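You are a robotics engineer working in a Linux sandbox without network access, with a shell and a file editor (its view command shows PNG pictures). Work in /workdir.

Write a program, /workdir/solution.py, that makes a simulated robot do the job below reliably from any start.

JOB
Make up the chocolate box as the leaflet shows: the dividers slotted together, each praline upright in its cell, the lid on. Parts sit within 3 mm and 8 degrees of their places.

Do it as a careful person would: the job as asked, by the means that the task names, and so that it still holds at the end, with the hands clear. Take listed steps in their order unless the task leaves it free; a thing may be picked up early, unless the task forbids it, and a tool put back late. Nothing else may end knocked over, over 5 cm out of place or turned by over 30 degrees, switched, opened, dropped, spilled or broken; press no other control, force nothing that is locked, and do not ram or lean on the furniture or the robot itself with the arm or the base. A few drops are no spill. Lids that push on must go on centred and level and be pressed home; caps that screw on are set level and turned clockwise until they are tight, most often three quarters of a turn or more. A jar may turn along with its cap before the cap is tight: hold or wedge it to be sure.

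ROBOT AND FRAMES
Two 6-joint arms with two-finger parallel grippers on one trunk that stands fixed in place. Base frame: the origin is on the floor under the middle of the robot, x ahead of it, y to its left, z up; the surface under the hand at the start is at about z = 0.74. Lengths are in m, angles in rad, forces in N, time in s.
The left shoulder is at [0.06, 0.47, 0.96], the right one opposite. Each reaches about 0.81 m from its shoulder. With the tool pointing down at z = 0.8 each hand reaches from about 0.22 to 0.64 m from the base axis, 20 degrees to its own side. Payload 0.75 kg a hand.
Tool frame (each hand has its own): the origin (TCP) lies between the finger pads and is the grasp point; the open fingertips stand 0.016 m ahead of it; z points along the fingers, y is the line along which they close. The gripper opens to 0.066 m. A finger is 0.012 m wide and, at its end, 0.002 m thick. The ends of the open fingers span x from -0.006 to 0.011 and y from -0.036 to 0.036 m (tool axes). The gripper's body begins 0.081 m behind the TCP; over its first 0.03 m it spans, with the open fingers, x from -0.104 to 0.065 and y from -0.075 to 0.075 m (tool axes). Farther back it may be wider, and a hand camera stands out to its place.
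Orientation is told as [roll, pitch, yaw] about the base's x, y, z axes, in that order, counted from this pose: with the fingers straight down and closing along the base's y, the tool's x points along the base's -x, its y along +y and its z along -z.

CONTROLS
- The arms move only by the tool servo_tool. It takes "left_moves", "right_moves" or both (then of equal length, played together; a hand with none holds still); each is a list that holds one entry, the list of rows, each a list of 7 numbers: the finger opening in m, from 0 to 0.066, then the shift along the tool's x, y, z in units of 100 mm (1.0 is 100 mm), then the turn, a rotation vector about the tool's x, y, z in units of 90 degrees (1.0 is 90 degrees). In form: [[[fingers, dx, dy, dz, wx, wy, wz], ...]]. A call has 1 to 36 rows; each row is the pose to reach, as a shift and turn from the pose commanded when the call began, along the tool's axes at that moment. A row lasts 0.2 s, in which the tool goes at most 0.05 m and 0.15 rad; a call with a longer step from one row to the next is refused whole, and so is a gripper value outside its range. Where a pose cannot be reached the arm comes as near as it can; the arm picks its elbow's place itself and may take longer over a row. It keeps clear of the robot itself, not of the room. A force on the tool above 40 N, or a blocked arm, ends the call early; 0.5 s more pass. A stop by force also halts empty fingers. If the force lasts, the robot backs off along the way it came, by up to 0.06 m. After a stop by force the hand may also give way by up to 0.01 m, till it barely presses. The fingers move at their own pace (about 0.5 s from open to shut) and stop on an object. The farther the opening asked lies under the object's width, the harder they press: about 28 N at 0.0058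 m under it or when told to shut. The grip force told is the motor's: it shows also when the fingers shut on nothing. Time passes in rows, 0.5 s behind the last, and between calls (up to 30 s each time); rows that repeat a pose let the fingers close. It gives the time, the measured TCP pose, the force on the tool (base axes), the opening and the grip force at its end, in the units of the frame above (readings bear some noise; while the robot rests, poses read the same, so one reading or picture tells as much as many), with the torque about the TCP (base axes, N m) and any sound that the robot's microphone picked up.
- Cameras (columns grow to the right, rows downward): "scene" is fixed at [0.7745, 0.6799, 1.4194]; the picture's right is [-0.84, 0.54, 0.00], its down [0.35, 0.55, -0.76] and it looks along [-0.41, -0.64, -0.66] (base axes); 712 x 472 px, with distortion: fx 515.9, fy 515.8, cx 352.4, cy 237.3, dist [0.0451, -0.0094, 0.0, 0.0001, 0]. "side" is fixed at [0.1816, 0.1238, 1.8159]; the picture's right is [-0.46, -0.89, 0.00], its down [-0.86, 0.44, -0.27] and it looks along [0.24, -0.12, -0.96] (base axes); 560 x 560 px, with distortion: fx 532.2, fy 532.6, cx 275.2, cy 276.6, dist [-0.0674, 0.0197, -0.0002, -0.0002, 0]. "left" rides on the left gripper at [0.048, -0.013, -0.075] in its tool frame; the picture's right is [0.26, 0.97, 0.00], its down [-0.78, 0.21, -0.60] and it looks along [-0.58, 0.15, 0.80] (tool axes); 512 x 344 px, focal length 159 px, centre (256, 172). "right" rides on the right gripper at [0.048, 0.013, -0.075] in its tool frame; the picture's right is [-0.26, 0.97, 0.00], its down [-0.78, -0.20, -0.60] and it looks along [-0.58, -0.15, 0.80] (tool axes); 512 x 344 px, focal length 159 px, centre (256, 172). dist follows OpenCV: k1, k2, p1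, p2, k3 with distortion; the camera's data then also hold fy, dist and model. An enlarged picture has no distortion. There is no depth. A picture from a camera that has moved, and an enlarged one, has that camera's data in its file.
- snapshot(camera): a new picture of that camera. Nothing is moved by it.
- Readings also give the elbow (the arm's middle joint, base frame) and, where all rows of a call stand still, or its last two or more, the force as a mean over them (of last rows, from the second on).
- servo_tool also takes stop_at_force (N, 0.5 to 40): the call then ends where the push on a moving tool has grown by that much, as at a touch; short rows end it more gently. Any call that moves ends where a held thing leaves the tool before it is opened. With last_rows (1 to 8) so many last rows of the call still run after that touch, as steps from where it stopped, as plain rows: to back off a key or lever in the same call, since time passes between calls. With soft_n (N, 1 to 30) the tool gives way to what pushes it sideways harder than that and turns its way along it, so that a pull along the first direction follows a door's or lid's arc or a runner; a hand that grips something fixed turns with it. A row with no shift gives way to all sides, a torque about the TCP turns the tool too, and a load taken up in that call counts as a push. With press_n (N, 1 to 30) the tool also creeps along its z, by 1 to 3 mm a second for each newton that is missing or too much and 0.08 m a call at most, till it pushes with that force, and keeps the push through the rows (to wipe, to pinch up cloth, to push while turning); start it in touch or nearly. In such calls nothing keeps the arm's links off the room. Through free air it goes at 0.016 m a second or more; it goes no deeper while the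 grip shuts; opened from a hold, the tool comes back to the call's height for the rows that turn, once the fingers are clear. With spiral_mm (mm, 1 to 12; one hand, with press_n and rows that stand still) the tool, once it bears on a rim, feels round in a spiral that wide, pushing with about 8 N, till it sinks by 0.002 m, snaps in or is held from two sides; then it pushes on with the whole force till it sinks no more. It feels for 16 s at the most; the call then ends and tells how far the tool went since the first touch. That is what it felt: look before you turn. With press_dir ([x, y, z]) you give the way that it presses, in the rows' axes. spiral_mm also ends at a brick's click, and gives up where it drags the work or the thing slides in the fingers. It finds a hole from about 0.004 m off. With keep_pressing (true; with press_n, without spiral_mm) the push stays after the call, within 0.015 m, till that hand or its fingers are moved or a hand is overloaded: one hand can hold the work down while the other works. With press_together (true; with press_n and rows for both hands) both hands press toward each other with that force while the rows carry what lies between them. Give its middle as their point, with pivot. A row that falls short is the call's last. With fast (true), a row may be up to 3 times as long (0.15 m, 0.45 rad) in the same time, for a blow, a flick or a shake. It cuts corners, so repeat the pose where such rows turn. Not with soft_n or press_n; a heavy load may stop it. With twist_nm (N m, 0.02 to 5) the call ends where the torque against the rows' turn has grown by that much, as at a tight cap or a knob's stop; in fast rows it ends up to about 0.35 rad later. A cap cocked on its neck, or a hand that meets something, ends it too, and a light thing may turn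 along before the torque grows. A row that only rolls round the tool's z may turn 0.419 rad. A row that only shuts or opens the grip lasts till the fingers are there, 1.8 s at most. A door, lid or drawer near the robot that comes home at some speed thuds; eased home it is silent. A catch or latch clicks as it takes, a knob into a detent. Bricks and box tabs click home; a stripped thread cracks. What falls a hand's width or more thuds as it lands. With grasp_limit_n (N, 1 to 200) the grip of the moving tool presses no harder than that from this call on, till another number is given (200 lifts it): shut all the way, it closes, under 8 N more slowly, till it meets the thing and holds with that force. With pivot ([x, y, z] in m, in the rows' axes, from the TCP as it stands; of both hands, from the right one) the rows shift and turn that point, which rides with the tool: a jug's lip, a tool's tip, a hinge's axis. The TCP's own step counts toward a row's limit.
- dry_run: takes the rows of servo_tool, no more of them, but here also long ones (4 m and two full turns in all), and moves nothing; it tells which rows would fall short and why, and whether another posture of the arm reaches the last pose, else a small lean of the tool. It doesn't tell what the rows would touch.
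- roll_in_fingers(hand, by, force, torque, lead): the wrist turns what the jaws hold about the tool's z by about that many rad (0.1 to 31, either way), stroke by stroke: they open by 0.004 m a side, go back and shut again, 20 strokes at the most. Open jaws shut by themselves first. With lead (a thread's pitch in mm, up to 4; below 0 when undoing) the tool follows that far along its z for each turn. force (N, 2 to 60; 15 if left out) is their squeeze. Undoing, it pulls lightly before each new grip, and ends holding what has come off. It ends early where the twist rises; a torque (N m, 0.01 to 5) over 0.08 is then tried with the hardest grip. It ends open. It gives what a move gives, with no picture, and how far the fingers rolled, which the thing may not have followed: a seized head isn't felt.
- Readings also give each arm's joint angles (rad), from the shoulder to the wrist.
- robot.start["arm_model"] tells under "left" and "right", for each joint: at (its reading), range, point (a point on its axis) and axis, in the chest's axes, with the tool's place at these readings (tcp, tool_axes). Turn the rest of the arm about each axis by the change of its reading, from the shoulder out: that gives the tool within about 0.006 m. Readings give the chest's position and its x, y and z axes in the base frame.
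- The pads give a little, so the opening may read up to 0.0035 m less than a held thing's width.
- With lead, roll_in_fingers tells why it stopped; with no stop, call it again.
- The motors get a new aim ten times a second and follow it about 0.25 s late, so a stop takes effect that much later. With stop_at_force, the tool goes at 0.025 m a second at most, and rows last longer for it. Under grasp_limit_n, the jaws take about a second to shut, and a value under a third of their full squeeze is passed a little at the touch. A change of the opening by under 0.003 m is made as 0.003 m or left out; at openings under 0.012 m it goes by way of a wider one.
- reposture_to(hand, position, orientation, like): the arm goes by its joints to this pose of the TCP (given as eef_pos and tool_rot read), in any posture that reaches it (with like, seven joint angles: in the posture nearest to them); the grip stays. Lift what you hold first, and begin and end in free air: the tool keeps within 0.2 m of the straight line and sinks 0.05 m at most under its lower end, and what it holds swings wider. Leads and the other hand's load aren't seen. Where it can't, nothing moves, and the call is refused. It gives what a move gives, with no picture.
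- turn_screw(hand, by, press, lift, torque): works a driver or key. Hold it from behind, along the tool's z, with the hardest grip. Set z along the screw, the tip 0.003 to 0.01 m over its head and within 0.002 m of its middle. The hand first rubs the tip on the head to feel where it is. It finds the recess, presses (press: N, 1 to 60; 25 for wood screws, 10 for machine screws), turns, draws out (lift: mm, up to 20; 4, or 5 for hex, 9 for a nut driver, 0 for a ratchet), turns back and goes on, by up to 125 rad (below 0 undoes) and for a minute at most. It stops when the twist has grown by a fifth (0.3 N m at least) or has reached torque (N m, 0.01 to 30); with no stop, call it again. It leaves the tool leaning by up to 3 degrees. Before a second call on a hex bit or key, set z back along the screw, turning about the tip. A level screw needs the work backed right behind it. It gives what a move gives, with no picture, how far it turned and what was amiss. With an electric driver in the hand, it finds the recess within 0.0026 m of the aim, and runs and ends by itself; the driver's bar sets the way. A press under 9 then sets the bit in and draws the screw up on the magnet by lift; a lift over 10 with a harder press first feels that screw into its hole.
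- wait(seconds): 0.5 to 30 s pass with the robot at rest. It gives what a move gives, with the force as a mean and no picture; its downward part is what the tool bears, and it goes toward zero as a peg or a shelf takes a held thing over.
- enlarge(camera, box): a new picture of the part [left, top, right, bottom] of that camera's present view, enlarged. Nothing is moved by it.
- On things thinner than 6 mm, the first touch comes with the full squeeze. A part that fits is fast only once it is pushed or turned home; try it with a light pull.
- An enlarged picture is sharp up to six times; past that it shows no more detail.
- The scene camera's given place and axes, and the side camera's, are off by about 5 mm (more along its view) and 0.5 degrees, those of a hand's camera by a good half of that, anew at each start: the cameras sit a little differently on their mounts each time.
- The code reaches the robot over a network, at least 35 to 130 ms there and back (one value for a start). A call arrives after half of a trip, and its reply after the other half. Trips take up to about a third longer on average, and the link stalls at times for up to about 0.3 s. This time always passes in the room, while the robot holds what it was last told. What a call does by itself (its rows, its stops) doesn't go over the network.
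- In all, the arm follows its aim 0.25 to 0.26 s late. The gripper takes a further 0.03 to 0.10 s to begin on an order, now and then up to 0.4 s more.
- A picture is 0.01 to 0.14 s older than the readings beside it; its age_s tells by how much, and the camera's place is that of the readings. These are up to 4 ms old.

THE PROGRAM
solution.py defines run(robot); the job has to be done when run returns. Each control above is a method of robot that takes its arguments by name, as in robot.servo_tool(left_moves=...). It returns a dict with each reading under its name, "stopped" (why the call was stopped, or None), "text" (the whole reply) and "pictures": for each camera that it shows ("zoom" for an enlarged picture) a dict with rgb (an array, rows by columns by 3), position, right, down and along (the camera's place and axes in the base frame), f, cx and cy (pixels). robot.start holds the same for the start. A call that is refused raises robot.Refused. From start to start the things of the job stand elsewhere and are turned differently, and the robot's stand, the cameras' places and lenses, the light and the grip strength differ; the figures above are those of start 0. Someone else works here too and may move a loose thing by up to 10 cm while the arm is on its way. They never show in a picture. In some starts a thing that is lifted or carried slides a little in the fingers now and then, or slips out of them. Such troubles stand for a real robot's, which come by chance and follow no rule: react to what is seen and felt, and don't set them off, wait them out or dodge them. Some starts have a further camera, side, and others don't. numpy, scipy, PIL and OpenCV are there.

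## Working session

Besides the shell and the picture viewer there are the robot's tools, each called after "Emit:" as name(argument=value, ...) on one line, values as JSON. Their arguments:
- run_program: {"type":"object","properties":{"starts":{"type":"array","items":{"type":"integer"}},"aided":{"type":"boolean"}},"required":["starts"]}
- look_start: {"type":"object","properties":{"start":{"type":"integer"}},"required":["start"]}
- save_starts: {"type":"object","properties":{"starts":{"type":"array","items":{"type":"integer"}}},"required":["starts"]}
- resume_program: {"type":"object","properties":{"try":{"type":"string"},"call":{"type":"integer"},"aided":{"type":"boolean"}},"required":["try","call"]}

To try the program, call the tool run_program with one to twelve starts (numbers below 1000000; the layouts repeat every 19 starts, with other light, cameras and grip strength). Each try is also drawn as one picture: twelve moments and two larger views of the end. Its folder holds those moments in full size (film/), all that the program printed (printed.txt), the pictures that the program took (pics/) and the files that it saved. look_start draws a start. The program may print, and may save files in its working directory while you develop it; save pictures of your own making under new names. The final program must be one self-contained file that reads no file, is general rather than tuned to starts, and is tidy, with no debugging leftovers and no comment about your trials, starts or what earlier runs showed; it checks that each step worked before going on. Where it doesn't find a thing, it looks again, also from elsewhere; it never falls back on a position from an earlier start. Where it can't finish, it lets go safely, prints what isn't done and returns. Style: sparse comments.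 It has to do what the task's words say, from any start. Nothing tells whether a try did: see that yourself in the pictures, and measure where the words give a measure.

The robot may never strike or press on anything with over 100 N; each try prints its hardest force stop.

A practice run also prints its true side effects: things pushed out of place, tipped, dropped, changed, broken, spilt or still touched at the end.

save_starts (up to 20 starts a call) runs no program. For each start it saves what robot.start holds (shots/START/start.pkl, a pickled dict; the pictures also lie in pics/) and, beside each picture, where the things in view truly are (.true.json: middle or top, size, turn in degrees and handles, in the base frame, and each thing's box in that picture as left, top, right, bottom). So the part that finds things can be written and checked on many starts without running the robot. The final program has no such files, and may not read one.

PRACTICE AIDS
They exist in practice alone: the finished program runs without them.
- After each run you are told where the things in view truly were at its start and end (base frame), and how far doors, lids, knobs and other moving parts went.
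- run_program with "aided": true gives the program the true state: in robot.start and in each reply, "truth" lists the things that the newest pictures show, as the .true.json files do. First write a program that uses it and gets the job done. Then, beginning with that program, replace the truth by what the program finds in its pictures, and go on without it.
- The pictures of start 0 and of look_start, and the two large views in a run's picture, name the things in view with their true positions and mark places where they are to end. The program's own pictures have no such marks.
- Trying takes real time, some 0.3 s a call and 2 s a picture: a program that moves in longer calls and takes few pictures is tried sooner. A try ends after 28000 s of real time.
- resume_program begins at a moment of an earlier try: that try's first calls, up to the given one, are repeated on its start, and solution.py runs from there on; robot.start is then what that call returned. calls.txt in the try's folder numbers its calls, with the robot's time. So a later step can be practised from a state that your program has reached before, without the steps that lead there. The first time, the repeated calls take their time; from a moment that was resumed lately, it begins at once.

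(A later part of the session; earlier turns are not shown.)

```bash
cd /workdir; cat src/60_cell.py src/70_table.py
```

```text
# ---------------------------------------------------------------- the robot at its table

HIGH = 0.87
CALIBRATION_VIEWS = [(0, 0, 0, 0.27), (0.5, 0, 0.8, 0.2), (0.5, 0.25, -1.0, 0.28), (0, 0.1, -1.5, 0.25),
                     (-0.5, 0, -0.8, 0.2), (-0.5, 0.25, 1.0, 0.28), (0, 0.1, 1.5, 0.2), (0, 0.35, 0, 0.22)]


def lowest(pose):
    return min((pose @ hull)[:, 2].min() for hull in HAND_HULLS + finger_hulls(WIDE))


def corners(shape, pose):
    return pose @ np.vstack([part.corners for part in shape])


def level(pose, z):
    return flat(*pose.p[:2], z, pose.yaw)


def turned_like(pose, model):
    """The one of a symmetric thing's two poses that lies nearer to the model's."""
    return pose if pose.R[:, 0] @ model.R[:, 0] >= 0 else pose @ flat(0, 0, 0, np.pi)


class Cell:
    def __init__(self, robot):
        self.robot = robot
        self.left, self.right = self.arms = [Arm(robot, side) for side in ("left", "right")]
        self.fixed_cameras = [name for name in ("scene", "side") if name in robot.start["pictures"]]
        self.box = None

    def view_of(self, picture, arm=None):
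        view = View(picture)
        if arm:
            view.q = arm.chain.joints(view.pose @ arm.given_mount.inv, arm.q)
            view.q = arm.q if view.q is None else view.q
            view.pose = arm.chain.pose(view.q + arm.offsets) @ arm.mount
        self.mask(view, arm)
        PICS.append(dict(picture,rgb=cv2.imencode('.png',picture['rgb'],[16,6])[1],pose=(view.pose.p,view.pose.R),hidden=cv2.imencode('.png',view.hidden)[1],tag=(getattr(self,'tag',''),arm and arm.side),arms=[(a.pose.p,a.pose.R,a.gap) for a in self.arms])); view.n=len(PICS)-1  #DBG
        return view

    def mask(self, view, arm):
        view.hidden[:] = 0
        for each in self.arms:
            hulls = [view.pose @ arm.mount.inv @ hull for hull in finger_hulls(arm.gap)] if each is arm else each.hulls()
            for hull in hulls:
                if view.depth(hull).min() > (-1 if each is arm else 0):
                    view.paint(view.hidden, hull)

    def look(self, arm):
        return self.view_of(self.robot.snapshot(camera=arm.side)["pictures"][arm.side], arm)

    def look_fixed(self):
        return [self.view_of(self.robot.snapshot(camera=name)["pictures"][name]) for name in self.fixed_cameras]

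    def zoom(self, arm, points, margin=8 * MM):
        lens = arm.lens
        lens.pose = arm.camera
        depth = np.maximum(lens.depth(points), 0.04)[:, None]
        pixels, spare = lens.project(points), margin * lens.f / depth
        low, high = np.clip((pixels - spare).min(0), 0, lens.size), np.clip((pixels + spare).max(0), 0, lens.size)
        half = lens.size / 2 * np.clip(((high - low) / lens.size).max(), 1 / 6, 1)
        middle = np.clip((low + high) / 2, half, lens.size - half)
        box = [int(round(v)) for v in (*(middle - half), *(middle + half))]
        return self.view_of(self.robot.enlarge(camera=arm.side, box=box)["pictures"]["zoom"], arm)

    def viewpoint(self, arm, target, distance, side=0.0, slant=0.0, roll=0.0, ahead=0.15):
        """A pose from which the hand's camera sees the target, slanted further as the reach demands."""
        spot = arm.mount.p + distance * np.array([-np.sin(ahead), 0, np.cos(ahead)])
        extra = None
        for least in np.arange(0, 1.2, 0.05):
            R = about_z(arm.bearing(target) + side) @ turn([0, -least - (extra or 0), 0]) @ pointing_down(roll)
            pose = Pose(target - R @ spot, R)
            if arm.can(pose, 0.57):
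                if extra is None and slant:
                    extra = slant - 0.05
                    continue
                return pose if lowest(pose) > TABLE + 0.065 else None
        return None

    def travel(self, arm, goal, **options):
        """Up, across and down, clear of everything on the table."""
        reach = 0.015 if min(lowest(goal), lowest(arm.pose)) < TABLE + 0.055 else 0.1
        if norm((goal.p - arm.pose.p)[:2]) < reach and norm(turn_of(goal.R @ arm.pose.R.T)) < 0.15:
            return arm.line(goal, **options)
        self.rise(arm)
        arm.swing(goal + UP * max(0, HIGH - 0.05 - lowest(goal)))
        if lowest(goal) < HIGH - 0.05:
            arm.line(goal, **options)

    def visit(self, arm, pose):
        """Goes to a viewpoint, if there is one; tells whether the hand got there."""
        try:
            return pose is not None and not self.travel(arm, pose)
        except Stopped:
            return False

    def rise(self, arm):
        missing = HIGH - 0.05 - lowest(arm.pose)
        if missing > 5 * MM:
            arm.line(arm.pose + UP * missing)

    def park(self, arm):
        self.travel(arm, Pose(arm.chain.shoulder + [0.25, 0, 0.02], pointing_down(0)))

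    def calibrate(self):
        """Finds the box, and from several views of it the joints' offsets and the cameras' mounts."""
        for arm in self.arms:
            self.park(arm)
        candidates = box_candidates(self.look_fixed())
        for attempt in range(6):
            if not candidates:
                candidates = box_candidates(self.survey())
            if candidates:
                self.box, sightings = candidates.pop(0), []
                if all(self.calibrate_arm(arm, sightings) for arm in self.arms):
                    return
                candidates = [] if len(sightings) > 2 else candidates
        raise Trouble("the box is not found")

    def calibrate_arm(self, arm, sightings):
        tips, before = [], len(sightings)
        for number, (side, slant, roll, distance) in enumerate(CALIBRATION_VIEWS):
            if not self.visit(arm, self.viewpoint(arm, self.box.p + UP * RIM / 2, distance, side, slant, roll)):
                continue
            if len(tips) < 3:
                tips.append(self.zoom(arm, corners(fingertips(arm.gap), arm.pose + arm.pose.R[:, 2] * 0.008), 0))
                self.find_fingertips(arm, tips)
            view = self.look(arm)
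            guesses = [self.box] if len(sightings) > before else [c for c in box_candidates([view]) if norm(c.p - self.box.p) < 0.13]
            fits = [Fit([view], BOX, turned_like(guess, self.box), [RED], FREE, (20, 12, 6, 3), 4 * MM) for guess in guesses]
            fit = max(fits, key=lambda f: f.share, default=None)
            log('cal',arm.side,number,view.n,fit and (fit.pose,round(fit.share,2)))  #DBG
            if fit and fit.share > 0.5:
                view = self.zoom(arm, corners(BOX, fit.pose))
                fit = Fit([view], BOX, fit.pose, [RED], FREE, (4, 2, 1))
                log('   ',view.n,fit.pose,round(fit.share,2),fit.count)  #DBG
                if fit.share > 0.7 and fit.count > 150:
                    spread = np.linalg.inv(fit.info + 1e-3 * np.eye(6)) + np.diag([0.4 * MM] * 3 + [0.08 * DEG] * 3) ** 2
                    sightings.append((arm, view.q, view.pose.inv @ fit.pose, np.linalg.cholesky(np.linalg.inv(spread)).T))
                    misfit = self.adjust(sightings)
                    log('    misfit',misfit.round(1))  #DBG
            if number >= 2 and len(sightings) == before:
                break
        self.park(arm)
        return len(sightings) - before >= 5 and (misfit[before:] < 2.5).sum() >= 5

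    def find_fingertips(self, arm, views):
        for view in views:
            view.pose = arm.given_mount
            view.hidden[:] = 1
            for s in (-1, 1):
                view.paint(view.hidden, np.array(cuboid((-14, 18), (s * (arm.gap * 500 - 8), s * (arm.gap * 500 + 12)), (3, 24))) * MM, 0)
        fit = Fit(views, fingertips(arm.gap), Pose(), [DARK], [4 * MM] * 3 + [1e-4] * 3, (5, 3, 1.5, 1), 0.7 * MM)
        log('tips',fit.pose,round(fit.share,2))  #DBG
        arm.mount_guess = (fit.pose.inv @ arm.given_mount, 0.4 * MM) if fit.share > 0.6 else (arm.given_mount, 3 * MM)

    def adjust(self, sightings):
        arms = [arm for arm in self.arms if any(s[0] is arm for s in sightings)]
        scale = np.concatenate([[3 * DEG] * 6 + [arm.mount_guess[1]] * 3 + [0.3 * DEG] * 3 for arm in arms] + [[0.1, 0.1, 0.5]])
        guess = self.box

        def misses(x):
            values = x * scale
            for arm, own in zip(arms, values[:-3].reshape(-1, 12)):
                arm.offsets, arm.mount = own[:6], moved(own[6:]) @ arm.mount_guess[0]
            self.box = flat(*(guess.p[:2] + values[-3:-1]), TABLE, guess.yaw + values[-1])
            return np.concatenate([weight @ ((arm.chain.pose(q + arm.offsets) @ arm.mount @ seen).inv @ self.box).vector
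                                   for arm, q, seen, weight in sightings] + [x])

        x = least_squares(misses, np.zeros(len(scale)), loss="soft_l1", f_scale=2, diff_step=None, ftol=1e-4).x
        return np.sqrt((misses(x)[:-len(x)].reshape(-1, 6) ** 2).mean(1))

    def survey(self, arms=None):
        views = []
        for arm in arms or self.arms:
            for x, y in ((0.3, 0.52), (0.5, 0.52), (0.54, 0.28), (0.4, 0.36), (0.26, 0.33), (0.27, 0.17), (0.34, 0.04), (0.52, 0.05)):
                if self.visit(arm, self.viewpoint(arm, np.array([x, y * arm.outward, TABLE]), 0.3)):
                    views.append(self.look(arm))
            self.park(arm)
        return views


# ---------------------------------------------------------------- what stands where; the box

TIP = 16 * MM
PAD = np.array([2.5 * MM, 0, TIP])
RESTING = (0.02, 0.02, 6 * MM, 5 * DEG, 5 * DEG, 0.2)
LEVEL = (0.02, 0.02, 0.7 * MM, 0.3 * DEG, 0.3 * DEG, 0.2)


def pinch(x, y, z, yaw, lean=0.0):
    """Tool pose with the fingertips at this point."""
    return Pose([x, y, z], pointing_down(yaw, lean)) @ Pose([0, 0, -TIP])


def apart(a, b):
    """Distance and angle between two poses of a thing whose ends are alike."""
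    change = (b.inv @ turned_like(a, b)).vector
    return norm(change[:3]), norm(change[3:])


def both_ways(pose):
    return [pose, pose @ flat(0, 0, 0, np.pi)]


class Table(Cell):
    def __init__(self, robot):
        super().__init__(robot)
        self.lid, self.dividers, self.sweets, self.packed = None, {LONG: [], SHORT: []}, [], []
        self.relief = None

    # ------------------------------------------------------------ finding

    def searches(self, arm, near):
        """Sets of pictures of a growing area."""
        views = []
        for side, slant in ((0, 0), (0.6, 0.3), (-0.6, 0.3)):
            if self.visit(arm, self.viewpoint(arm, near, 0.3, side, slant)):
                views.append(self.look(arm))
                yield views
        for each in self.arms:
            self.park(each)
        yield self.survey()

    def close_up(self, arm, shape, guess, stuffs, sigma, reach=(6, 3, 1.5, 1), others=()):
        view = self.zoom(arm, corners(shape, guess))
        fit = Fit([view], shape, guess, stuffs, sigma, reach, others=others)
        log('close',arm.side,view.n,fit.pose,round(fit.share,2),fit.count); keep(view,[(shape,fit.pose)],[fit])  #DBG
        return fit

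    def clear_ground(self, *spared):
        things = [(self.box, 163, 83), (self.lid, 168, 88)]
        things += [(pose, kind.length, 20) for kind, poses in self.dividers.items() for pose in poses]
        clear = (self.front > 0) & (GRID[..., 0] < 0.72) & ~self.leaflet
        for pose, length, width in things:
            if pose is not None and not any(pose is other for other in spared):
                clear &= ~footprint(pose, length + 20, width + 24)
        return clear

    def chart(self, spared=None):
        """Notes how high things stand on the table, but for the praline at spared."""
        heights = np.where(self.mats, BOARD, TABLE) + np.minimum(np.cumsum(self.leaflet, 0) * CELL * 2.2, 0.2)
        heights[~self.clear_ground(self.box) & (self.front > 0) & (GRID[..., 0] < 0.72) & ~self.leaflet] = BOARD + 0.04
        heights[footprint(self.box, 169, 89)] = TABLE + RIM
        for point in self.sweets:
            if spared is None or norm(point - spared) > 0.012:
                heights[np.linalg.norm(GRID - point[:2], axis=-1) < 0.016] = point[2] + 0.013
        self.relief = heights.astype(np.float32)

    def clearance(self, tool, gap):
        points = tool @ np.vstack([finger_points(gap), HAND_POINTS])
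        at = np.clip(np.round((points[:, :2] - GRID[0, 0]) / CELL).astype(int), 0, np.array(GRID.shape[:2]) - 1)
        return (points[:, 2] - self.relief[at[:, 0], at[:, 1]]).min()

    def open_ground(self, arm):
        """Points on level ground with room round them, the handiest first."""
        ground = self.relief
        uneven = (cv2.morphologyEx(ground, cv2.MORPH_GRADIENT, np.ones((3, 3))) > 0) | (ground > BOARD + MM) | (self.front < 0.02)
        room = cv2.distanceTransform((~uneven).astype(np.uint8), cv2.DIST_L2, 3) * CELL
        value = np.minimum(room, 0.07) - 2 * (np.linalg.norm(GRID - arm.chain.shoulder[:2], axis=-1) - 0.43) ** 2
        value -= 0.02 * np.abs(GRID[..., 1] - 0.25 * arm.outward) + (room < 0.02)
        for _ in range(6):
            at = np.unravel_index(value.argmax(), value.shape)
            value[np.linalg.norm(GRID - GRID[at], axis=-1) < 0.05] = -9
            yield np.r_[GRID[at], ground[at]]

    def let_go(self, arm):
        """Sets down what the hand still holds, and parks it."""
        if arm.opening == 0 and arm.gap > 0.3 * MM:
            self.chart()
            point = next(self.open_ground(arm))
            self.travel(arm, pinch(*point + UP * 0.017, arm.bearing(point)))
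            arm.grip(0.04)
        self.rise(arm)
        arm.opening = WIDE
        self.park(arm)

    def find_box(self, arm):
        for views in self.searches(arm, self.box.p):
            for guess in [self.box] + box_candidates(views, bool(self.packed)):
                fit = Fit(views, BOX, turned_like(guess, self.box), [RED], FREE, (8, 4, 2), 4 * MM, self.contents(guess))
                if fit.share > 0.55 and not (self.lid and norm(fit.pose.p - self.lid.p) < 0.06):
                    self.box = level(fit.pose, fit.pose.p[2])
                    self.visit(arm, self.viewpoint(arm, self.box.p + UP * RIM / 2, 0.22))
                    fit = self.close_up(arm, BOX, self.box, [RED], FREE, others=self.contents(self.box))
                    if fit.share > 0.6:
                        self.box = fit.pose
                        return
        raise Trouble("the box is not found")

    def contents(self, box):
        return [(shape, box @ place) for shape, place in self.packed]

    def lid_in(self, views):
        guesses = [guess + UP * rise for guess in lid_candidates(views) if self.packed or norm(guess.p - self.box.p) > 0.06
                   for rise in ((0,) if norm(guess.p - self.box.p) > 0.1 else (0, 0.012, 0.024))]
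        fits = [Fit(views, LID, guess, [RED], RESTING, (8, 5, 3, 2), 4 * MM) for guess in guesses]
        return max((fit for fit in fits if fit.share > 0.35), key=lambda fit: fit.count).pose if any(fit.share > 0.35 for fit in fits) else None

    def find_dividers(self, views, kind):
        self.dividers[kind] = []
        clear = self.clear_ground(self.lid) & (np.linalg.norm(GRID - self.left.chain.shoulder[:2], axis=-1) < 0.66)
        if self.lid:
            clear &= ~footprint(self.lid, 184, 60)
        guesses = divider_candidates(views, kind.length, clear)[:1 if kind is LONG else 3]
        self.dividers[kind] = [Fit(views, kind, guess, [SHINE], STANDING, (3, 2), 3 * MM).pose for guess in guesses]

    def take_stock(self):
        views = self.survey()
        own = [view for view in views if view.pose.p[1] > -0.05]
        self.front = table_front(views)
        self.mats, self.leaflet = ground_marks(views)
        self.mats &= ~footprint(self.box, 185, 105)
        self.lid = self.lid_in(own)
        self.find_dividers(own, LONG)
        self.find_dividers(own, SHORT)
        self.sweets = praline_candidates(views, self.clear_ground())
        log('stock',.16-self.front[0,340],self.lid,list(self.dividers.values()),np.array(self.sweets)[:,:2].round(3).tolist())  #DBG

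    # ------------------------------------------------------------ the box

    def standing_things(self):
        taken = ~self.clear_ground(self.box)
        for sweet in self.sweets[:9]:
            taken |= np.linalg.norm(GRID - sweet[:2], axis=-1) < 0.022
        return taken

    def work_spot(self):
        """A place on the bare table where both hands reach all of the box."""
        taken = (self.standing_things() | self.mats | (self.front < 4 * MM)).astype(np.float32)
        left, right = (arm.chain.shoulder[:2] for arm in self.arms)
        facing = np.arctan2(GRID[..., 1] - left[1], GRID[..., 0] - left[0])

        def score(mean):
            R = about_z(mean.yaw)[:2, :2]
            to_left = np.max([np.linalg.norm(GRID + R @ [x, 0] - left, axis=-1) for x in (-0.04, 0.04)], 0)
            to_right = np.max([np.linalg.norm(GRID + R @ c - right, axis=-1) for c in np.array(cuboid((-0.06, 0.06), (-0.02, 0.02), (0,)))[:, :2]], 0)
            cost = (np.maximum(to_left - 0.53, 0) / 0.03) ** 2 + (np.maximum(to_right - 0.6, 0) / 0.06) ** 2 + (wrap(mean.yaw - facing, np.pi) / 0.8) ** 2
            return 8 - cost - 3000 * mean(taken, border(163, 83, -99, 4)) - 30 * mean(taken, border(163, 83, -99, 14))

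        value, spot = matches(score, TABLE, 1, 0, np.arange(0, 180, 7.5) * DEG)[0]
        log('spot',spot,value)  #DBG
        if value < -8:
            raise Trouble("there is no room for the box")
        return spot

    def bring_box(self, arm):
        for _ in range(6):
            try:
                self.find_box(arm)
                distance, angle = apart(self.box, self.spot)
                if distance < 0.012 and angle < 6 * DEG:
                    return
                self.carry_box(arm, self.spot)
            except Stopped:
                self.let_go(arm)
        raise Trouble("the box could not be brought within reach")

    def carry_box(self, arm, spot):
        walls = [(x, y, 0) for x in range(-50, 51, 20) for y in (-40.25, 40.25)] + cuboid((-80.25, 80.25), (-10, 10), (90,))
        depth, opening = (8 * MM, 0.013) if self.packed else (14 * MM, 0.03)
        options = []
        for x, y, yaw in walls:
            for lean in np.arange(0, 0.65, 0.1):
                for back in (0, 180):
                    grip = pinch(x * MM, y * MM, RIM - depth, (yaw + back) * DEG, lean)
                    for goal in both_ways(spot) + [flat(*spot.p + [0.06, 0, 0], self.box.yaw)]:
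                        stretch = max(arm.stretch(self.box @ grip), arm.stretch(goal @ grip))
                        cost = (np.hypot(x, y) / 50) ** 2 + (lean / 0.3) ** 2 + (max(stretch - 0.53, 0) / 0.03) ** 2
                        cost += abs(wrap(goal.yaw - self.box.yaw)) + 50 * (apart(goal, spot)[0] > 0.01)
                        options += [(cost, grip, goal)] if stretch < 0.58 else []
        options.sort(key=lambda option: option[0])
        for _, grip, goal in options:
            spin = wrap(goal.yaw - self.box.yaw)
            way = [flat(*(self.box.p + (goal.p - self.box.p) * k), self.box.yaw + spin * k) for k in np.linspace(0, 1, 7)]
            if all(arm.can(pose @ grip + UP * 0.03, 0.59) for pose in way):
                break
        else:
            raise Trouble("the box is out of reach")
        taken = self.standing_things()
        lift = UP * (0.04 if any((footprint(pose, 175, 95) & taken).any() for pose in way) else 0.018)
        log('carry',grip,goal,lift)  #DBG
        arm.opening = 0.03
        self.travel(arm, self.box @ grip + UP * 0.03)
        fit = self.close_up(arm, BOX, self.box, [RED], STANDING, others=self.contents(self.box))
        arm.opening = opening
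        if fit.share < 0.5:
            return
        arm.line(fit.pose @ grip + UP * 0.018, fit.pose @ grip)
        arm.trim(fit.pose @ grip, within=(1.5, 1.5, 1.5))
        arm.grip(0, grasp_limit_n=200)
        log('wall',arm.gap)  #DBG
        if 0.4 * MM < arm.gap < 4 * MM:
            arm.line(arm.pose + lift, *[pose @ grip + lift for pose in way[1:]])
            arm.line(goal @ grip + UP * MM, step=0.008)
            self.box = goal
        arm.grip(min(opening, 0.02))
        arm.line(arm.pose + UP * 0.035)
        arm.opening = WIDE

    def station(self):
        """Sets the right hand's camera beside the box."""
        for side in (0, 0.3, -0.3):
            pose = self.viewpoint(self.right, self.box.p + UP * RIM, 0.33, side, 0.45, ahead=0.45)
            self.right.opening = WIDE
            if pose and (norm(pose.p - self.right.pose.p) < 0.03 or self.visit(self.right, pose)):
                return
        raise Trouble("there is no view of the box")

    def watch(self, things=()):
        """Both hands' views of the box and of things at it, in the left arm's frame; None if the box is gone."""
        views, poses = [], []
        points = np.vstack([corners(BOX, self.box)] + [corners(*thing) for thing in things])
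        for arm in self.arms:
            view = self.zoom(arm, points)
            fit = Fit([view], BOX, level(self.box, TABLE), [RED], LEVEL, (8, 4, 2, 1), others=self.contents(self.box) + list(things))
            log('  watch',arm.side,view.n,fit.pose,round(fit.share,2),fit.count); keep(view,[(BOX,fit.pose)],[fit])  #DBG
            if fit.share < 0.45:
                return None
            views.append(view)
            poses.append(fit.pose)
        self.box = poses[0]
        views[1].pose = poses[0] @ poses[1].inv @ views[1].pose
        self.mask(views[1], self.right)
        return views

    def recover_box(self):
        """Finds the box with the right hand and sets it back, while the left one waits aside."""
        self.park(self.left)
        self.bring_box(self.right)
        self.station()
```

```bash
cd /workdir; cat src/80_pralines.py src/90_run.py
```

```text
# ---------------------------------------------------------------- pralines

FAR_ROW, NEAR_ROW = (RED, GOLD, BLUE, WHITE), (BLUE, WHITE, GOLD, RED)
GENTLE = 4
PACKING_DEPTH, TURNING_DEPTH = -1.5 * MM, 4 * MM
YAWS = np.arange(0, 360, 7.5) * DEG
UPRIGHT = 14 * DEG


def around(centre, R, depth):
    """Tool pose whose fingertips reach depth past the centre."""
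    return Pose(centre - R @ (PAD - [0, 0, depth]), R)


def cell_clearance(place, points, margin):
    """How far the lowest of these points (box axes) stays above what surrounds a cell; the short dividers turn at a touch."""
    inside = (np.abs(points[:, :2] - place.p[:2]) < 19 * MM - margin * np.array([2.5, 1])).all(1)
    over_wall = (np.abs(points[:, :2]) > np.array([79, 39]) * MM - margin).any(1)
    return (points[:, 2] - np.where(over_wall, RIM, np.where(inside, FLOOR, FLOOR + DIVIDER_HEIGHT))).min()


class PralineWork:
    """The right hand finds the pralines, stands fallen ones up and sets them in their cells."""

    def __init__(self, table):
        self.table, self.arm = table, table.right
        self.loose, self.held, self.errand, self.lost_at, self.delivered = [], None, None, None, False

    # ------------------------------------------------------------ looking

    def examine(self, point):
        table, arm = self.table, self.arm
        table.chart()
        poses = [table.viewpoint(arm, point, 0.17, side, slant) for side, slant in ((0, 0), (0.8, 0.4), (-0.8, 0.4), (0.4, 0.4), (-0.4, 0.4), (0, 0.5))]
        poses = [pose for pose in poses if pose and table.clearance(pose, WIDE) > 0.02]
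        pairs = [(a, b) for k, a in enumerate(poses) for b in poses[k + 1:]]
        if not pairs:
            return None
        arm.opening, views = WIDE, []
        for pose in max(pairs, key=lambda pair: min(norm((pair[0] @ arm.mount).p - (pair[1] @ arm.mount).p), 0.11)):
            if not table.visit(arm, pose):
                return None
            views.append(table.zoom(arm, [point], 0.03))
        sweet = Praline(views, point)
        log('examine',[v.n for v in views],(point*1e3).round(),sweet.colour,sweet.pose.p*1e3,round(sweet.pose.tilt/DEG),round(sweet.quality,2),round(sweet.fit.share,2)); [keep(v,[(PRALINE[sweet.colour],sweet.pose)],[sweet.fit]) for v in views]  #DBG
        return sweet if sweet.real and abs(sweet.pose.p[2] - TABLE - 0.014) < 0.012 else None

    def note(self, sweet):
        if sweet and all(norm(sweet.pose.p - other.pose.p) > 0.015 for other in self.loose):
            self.loose.append(sweet)
        self.table.sweets = [each.pose.p for each in self.loose]

    def forget(self, sweet):
        self.loose = [each for each in self.loose if each is not sweet]
        self.note(None)

    def collect(self, points):
        """Examines these places until all pralines are known; tells whether they are."""
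        missing = 8 - sum(shape in PRALINE.values() for shape, _ in self.table.packed)
        for point in points:
            if len(self.loose) < missing and all(norm((point - sweet.pose.p)[:2]) > 0.018 for sweet in self.loose):
                self.note(self.examine(point))
        return len(self.loose) >= missing

    def search(self, near=None):
        table, arm = self.table, self.arm
        arm.opening, self.lost_at = WIDE, None
        near = arm.chain.shoulder[:2] + [0.38, 0.25] if near is None else near[:2]
        return any(self.collect(praline_candidates(views, table.clear_ground())) for views in table.searches(arm, np.r_[near, TABLE]))

    def take_stock(self):
        if not self.collect(list(self.table.sweets)):
            self.search()

    # ------------------------------------------------------------ taking

    def holds(self):
        return self.arm.opening == 0 and 0.015 < self.arm.gap < 0.031

    def close_on(self, pose, tool, opening, within):
        arm = self.arm
        arm.opening = opening
        arm.line(tool + UP * 0.02, tool + UP * 0.012, step=0.008)
        if opening < 0.034:
            arm.trim(tool + UP * 0.012, PAD, (within, within, 2), 8)
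        arm.line(tool, step=0.006)
        arm.trim(tool, PAD, (within, within, 1), 8)
        self.held = arm.pose.inv @ pose
        arm.grip(0, grasp_limit_n=GENTLE)
        self.held = Pose(arm.pose.inv @ pose.p * [1, 0, 1], self.held.R)
        log('  gripped',round(arm.gap*1e3,1),self.held.p*1e3,arm.reply['right_grip_force'])  #DBG
        if not self.holds():
            arm.grip(opening)
            arm.line(arm.pose + UP * 0.03)

    def take(self, sweet, R, depth, errand):
        """Lifts a praline off the table; errand is what is to be done with it."""
        table, arm, centre = self.table, self.arm, sweet.pose.p
        self.forget(sweet)
        arm.opening, self.lost_at, self.errand = 0.05, centre, errand
        table.travel(arm, around(centre, R, depth) + UP * 0.035)
        view = table.zoom(arm, [centre], 0.028)
        seen = Praline([view], centre, [sweet.colour], [sweet.pose.R[:, 2]], 2 * MM)
        log('take',sweet.colour,view.n,(seen.pose.p-centre)*1e3,round(seen.pose.tilt/DEG),round(seen.quality,2),round(seen.fit.share,2)); keep(view,[(PRALINE[sweet.colour],seen.pose)],[seen.fit])  #DBG
        if seen.real:
            self.close_on(Pose(seen.pose.p, sweet.pose.R), around(seen.pose.p, R, depth), 0.038, 1.2)
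        if self.holds():
            arm.line(arm.pose + UP * 0.012, arm.pose + UP * 0.045, step=0.012)

    def can_work(self, tool):
        return self.table.clearance(tool, 0.04) > 1.5 * MM and self.arm.can(tool, 0.59) and self.arm.can(tool + UP * 0.045, 0.59)

    def awkwardness(self, tool):
        arm = self.arm
        return (max(arm.stretch(tool) - 0.55, 0) / 0.025) ** 2 + 0.3 * wrap(heading(tool.R[:, 1]) - np.pi / 2 - arm.bearing(tool.p)) ** 2

    # ------------------------------------------------------------ standing up

    def stand_up(self, sweet):
        """Takes a praline to a free spot, as near to upright as one turn of the wrist allows."""
        axis, options = sweet.pose.R[:, 2], []
        for yaw in YAWS:
            for lean in np.arange(-40, 51, 10) * DEG:
                R = pointing_down(yaw, lean)
                cost = 6 * (R[:, 1] @ axis) ** 2 + self.awkwardness(around(sweet.pose.p, R, TURNING_DEPTH)) + lean ** 2
                for end in np.arange(-40, 46, 5) * DEG:
                    left = np.arccos(np.clip((pointing_down(yaw, end) @ R.T @ axis)[2], -1, 1))
                    options.append((cost + 8 * left + end ** 2, yaw, lean, end))
        self.table.chart(sweet.pose.p)
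        can_take = cache(lambda yaw, lean: self.can_work(around(sweet.pose.p, pointing_down(yaw, lean), TURNING_DEPTH)))
        spot = cache(self.free_spot)
        for _, yaw, lean, end in sorted(options):
            if can_take(yaw, lean) and spot(end):
                log('stand_up',round(sweet.pose.tilt/DEG),(np.array([yaw,lean,end])/DEG).round(),spot(end)[0]*1e3)  #DBG
                return self.take(sweet, pointing_down(yaw, lean), TURNING_DEPTH, partial(self.set_down, sweet.colour, *spot(end)))
        raise Trouble("a praline is out of reach")

    def free_spot(self, lean):
        """A point on open ground, and tool axes with this lean that reach it."""
        for point in self.table.open_ground(self.arm):
            tools = [around(point + UP * 0.014, pointing_down(yaw, lean), TURNING_DEPTH) for yaw in YAWS[::2]]
            for tool in sorted(tools, key=self.awkwardness)[:12]:
                if self.can_work(tool):
                    return point, tool.R
        return None

    def set_down(self, colour, point, R):
        arm = self.arm
        lower = -corners(PRALINE[colour], Pose(R=R @ self.held.R))[:, 2].min()
        tool = Pose(point + UP * (lower + 2 * MM) - R @ self.held.p, R)
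        arm.carry(tool + UP * 0.05)
        arm.line(tool, step=0.008)
        arm.trim(tool, PAD, (9, 9, 1.5), 4)
        arm.grip(0.04)
        arm.line(arm.pose + UP * 0.04)
        sweet = self.examine(point + UP * CUP_HEIGHT)
        if sweet and sweet.pose.tilt < 30 * DEG:
            sweet.pose = Pose(sweet.pose.p)
        self.note(sweet)
        self.lost_at = None if sweet else point

    # ------------------------------------------------------------ packing

    def cells(self):
        """Colours and places in the leaflet's order, as seen from the robot."""
        leftward = 1 if self.table.box.R[1, 0] > 0 else -1
        return [(colour, Pose([leftward * (0.06 - 0.04 * k), leftward * side * 0.02, FLOOR + CUP_HEIGHT]))
                for side, row in ((-1, FAR_ROW), (1, NEAR_ROW)) for k, colour in enumerate(row)]

    def lowering(self, place, tool, margin=MM):
        """The tool raised till its slightly opened fingers clear the cell, and by how much."""
        rise = max(0, 0.5 * MM - cell_clearance(place, (self.table.box.inv @ tool) @ finger_points(0.0285), margin))
        return tool + UP * rise, rise

    def plan(self, sweet, place):
        """Cost and tool axes for taking and for setting down, with the same lean."""
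        table, options = self.table, []
        table.chart(sweet.pose.p)
        for lean in np.arange(0, 41, 5) * DEG:
            ends = [self.lowering(place, around(table.box @ place.p, pointing_down(yaw, lean), PACKING_DEPTH)) for yaw in table.box.yaw + YAWS[::2]]
            ends = sorted([(self.awkwardness(tool) + fall / (4 * MM), tool) for tool, fall in ends], key=lambda each: each[0])
            starts = sorted([around(sweet.pose.p, pointing_down(yaw, lean), PACKING_DEPTH) for yaw in YAWS[::2]], key=self.awkwardness)
            end = next((each for each in ends[:8] if self.arm.can(each[1], 0.595) and self.arm.can(each[1] + UP * 0.045, 0.595)), None)
            start = next((tool for tool in starts[:14] if self.can_work(tool)), None)
            if start and end:
                options.append((end[0] + 0.5 * self.awkwardness(start) + 5 * lean ** 2, start.R, end[1].R))
        return min(options, key=lambda option: option[0], default=None)

    def pack(self, colour, place):
        self.delivered = False
        for _ in range(40):
            try:
                if self.holds():
                    self.errand()
                elif self.delivered:
                    if self.settle(colour, place):
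                        return self.table.packed.append((PRALINE[colour], place))
                elif self.lost_at is not None:
                    self.search(self.lost_at)
                else:
                    self.fetch(colour, place)
            except Stopped:
                self.lost_at = self.arm.pose.p
        raise Trouble("a praline could not be set in its cell")

    def fetch(self, colour, place):
        fitting = [sweet for sweet in self.loose if sweet.colour == colour and sweet.pose.tilt < UPRIGHT]
        tipped = [sweet for sweet in self.loose if sweet.pose.tilt >= UPRIGHT]
        if not fitting and tipped:
            return self.stand_up(min(tipped, key=lambda each: (each.colour != colour, each.pose.tilt)))
        if not fitting:
            self.loose = []
            if not self.search() and all(sweet.colour != colour for sweet in self.loose):
                raise Trouble("a praline is not found")
            return None
        sweet = min(fitting, key=lambda each: norm(each.pose.p - self.arm.chain.shoulder))
        sweet.pose = Pose(sweet.pose.p)
        plan = self.plan(sweet, place)
        if plan is None or plan[0] > 12 and norm(sweet.pose.p - self.arm.chain.shoulder) > 0.65:
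            return self.stand_up(sweet)
        log('PACK',colour,place.p*1e3,round(plan[0],1),[(np.array([heading(R[:,1])-np.pi/2-self.table.box.yaw,np.arccos(-R[2,2])])/DEG).round() for R in plan[1:]])  #DBG
        return self.take(sweet, plan[1], PACKING_DEPTH, partial(self.put, colour, place, plan[2]))

    def see_box(self, things=()):
        table = self.table
        view = table.zoom(self.arm, corners(BOX, table.box))
        fit = Fit([view], BOX, level(table.box, TABLE), [RED], LEVEL, (8, 4, 2, 1), others=table.contents(table.box) + list(things))
        log('  box',view.n,fit.pose,round(fit.share,2),fit.count); keep(view,[(BOX,fit.pose)],[fit])  #DBG
        if fit.share > 0.5:
            table.box = fit.pose
        return fit.share > 0.5

    def put(self, colour, place, R):
        table, arm = self.table, self.arm
        arm.carry(Pose(table.box @ place.p + UP * 0.045 - R @ self.held.p, R))
        guess = along_axis(arm.pose @ self.held.p, arm.pose.R @ self.held.R[:, 2])
        if not self.see_box([(PRALINE[colour], guess)]):
            table.chart()
            point = next(table.open_ground(arm))
            self.errand = partial(self.set_down, colour, point, pointing_down(arm.bearing(point), np.arccos(-R[2, 2])))
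            self.errand()
            return table.bring_box(arm)
        view = table.zoom(arm, [guess.p], 0.016)
        fit = Fit.best([view], PRALINE[colour], [guess, guess + UP * -0.004], [CUP, colour], (1.5 * MM,) * 3 + (0.06, 0.06, 1e-3), (2.5, 1.5, 1))
        log('  in hand',view.n,round(arm.gap*1e3,1),self.held.p*1e3,arm.pose.inv@fit.pose.p*1e3,round(fit.pose.tilt/DEG),round(fit.share,2)); keep(view,[(PRALINE[colour],fit.pose)],[fit])  #DBG
        if fit.share > 0.4:
            self.held.p = arm.pose.inv @ fit.pose.p * [1, 0, 1]
        return self.release(place, R, 0.012)

    def release(self, place, R, hover):
        table, arm, at = self.table, self.arm, self.held.p
        tool, fall = self.lowering(place, Pose(table.box @ place.p + UP * 1.5 * MM - R @ at, R))
        self.delivered = True
        if hover:
            arm.line(tool + UP * hover, step=0.008)
            arm.trim(tool + UP * hover, at, (1, 1, 2), 6)
        arm.line(tool + UP * 0.5 * MM, step=0.004)
        arm.trim(tool + UP * 0.5 * MM, at, (0.6, 0.6, 1), 12)
        log('  release',round(fall*1e3+1.5,1),(table.box.inv@(arm.pose@at)-place.p)*1e3,arm.force)  #DBG
        arm.grip(arm.gap + 0.0032)
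        log('  opened',round(arm.gap*1e3,1),(table.box.inv@(arm.pose@at)-place.p)*1e3)  #DBG
        arm.line(arm.pose + UP * 0.02, step=0.007)
        arm.opening = WIDE
        arm.line(arm.pose + UP * 0.03)

    def locate(self, colour, place):
        """Where the praline stands in its cell, or None."""
        table, arm = self.table, self.arm
        for side in (None, 0, 0.7, -0.7):
            if side is not None:
                arm.opening = WIDE
                table.visit(arm, table.viewpoint(arm, table.box @ place.p, 0.16, side))
            if not self.see_box():
                table.find_box(arm)
                continue
            view = table.zoom(arm, [table.box @ place.p], 0.02)
            others = [(BOX, table.box)] + [(shape, table.box @ at) for shape, at in table.packed if at is not place]
            fit = Fit([view], PRALINE[colour], table.box @ place, [CUP, colour], (4 * MM, 4 * MM, 0.3 * MM, 0.01, 0.01, 1e-3), (6, 3, 1.5, 1), others=others)
            log('  LANDED',colour,view.n,(table.box.inv@fit.pose.p-place.p)*1e3,round(fit.share,2),fit.count,true_miss(table,colour,place)); keep(view,[(PRALINE[colour],fit.pose)],[fit])  #DBG
            if fit.share > 0.3:
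                return fit.pose
        return None

    def settle(self, colour, place):
        """Tells whether the praline stands in its cell."""
        pose = self.locate(colour, place)
        self.delivered, self.lost_at = False, None if pose else self.table.box.p
        return pose is not None


# ---------------------------------------------------------------- the job

def steps(table):
    sweets = PralineWork(table)

    def set_out():
        table.park(table.right)
        table.spot = table.work_spot()
        table.bring_box(table.left)
        table.park(table.left)
        table.station()

    def pralines():
        table.park(table.left)
        for colour, place in sweets.cells():
            if all(norm(place.p - other.p) > MM for _, other in table.packed):
                sweets.pack(colour, place)

    return [("finding the box", table.calibrate), ("finding the parts", table.take_stock), ("finding the pralines", sweets.take_stock),
            ("bringing the box within reach", set_out), ("the long divider", DividerStep(table, LONG, LONG_PLACE).run),
            *[(f"short divider {k + 1}", DividerStep(table, SHORT, place).run) for k, place in enumerate(SHORT_PLACES)],
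            ("the pralines", pralines), ("the lid", LidStep(table).run)]


def persist(step):
    for _ in range(2):
        try:
            return step()
        except Stopped:
            continue
    return step()


def run(robot):
    table = Table(robot)
    left_to_do = steps(table)
    try:
        while left_to_do:
            table.tag=left_to_do[0][0]; log('STEP',table.tag,table.left.reply['t'])  #DBG
            persist(left_to_do[0][1])
            left_to_do.pop(0)
        print("The chocolate box is made up.")
    except (Trouble, robot.Refused) as trouble:
        import traceback; log(traceback.format_exc())  #DBG
        print(f"Stopped: {trouble}. Not done: {', '.join(name for name, _ in left_to_do)}.")
    except Exception: import traceback; log(traceback.format_exc()); print(traceback.format_exc()[-300:])  #DBG
    for arm in table.arms:
        try:
            persist(partial(table.let_go, arm))
        except (Trouble, robot.Refused) as trouble:
            print(f"The {arm.side} hand is not clear: {trouble}.")
    dump(table)  #DBG
```

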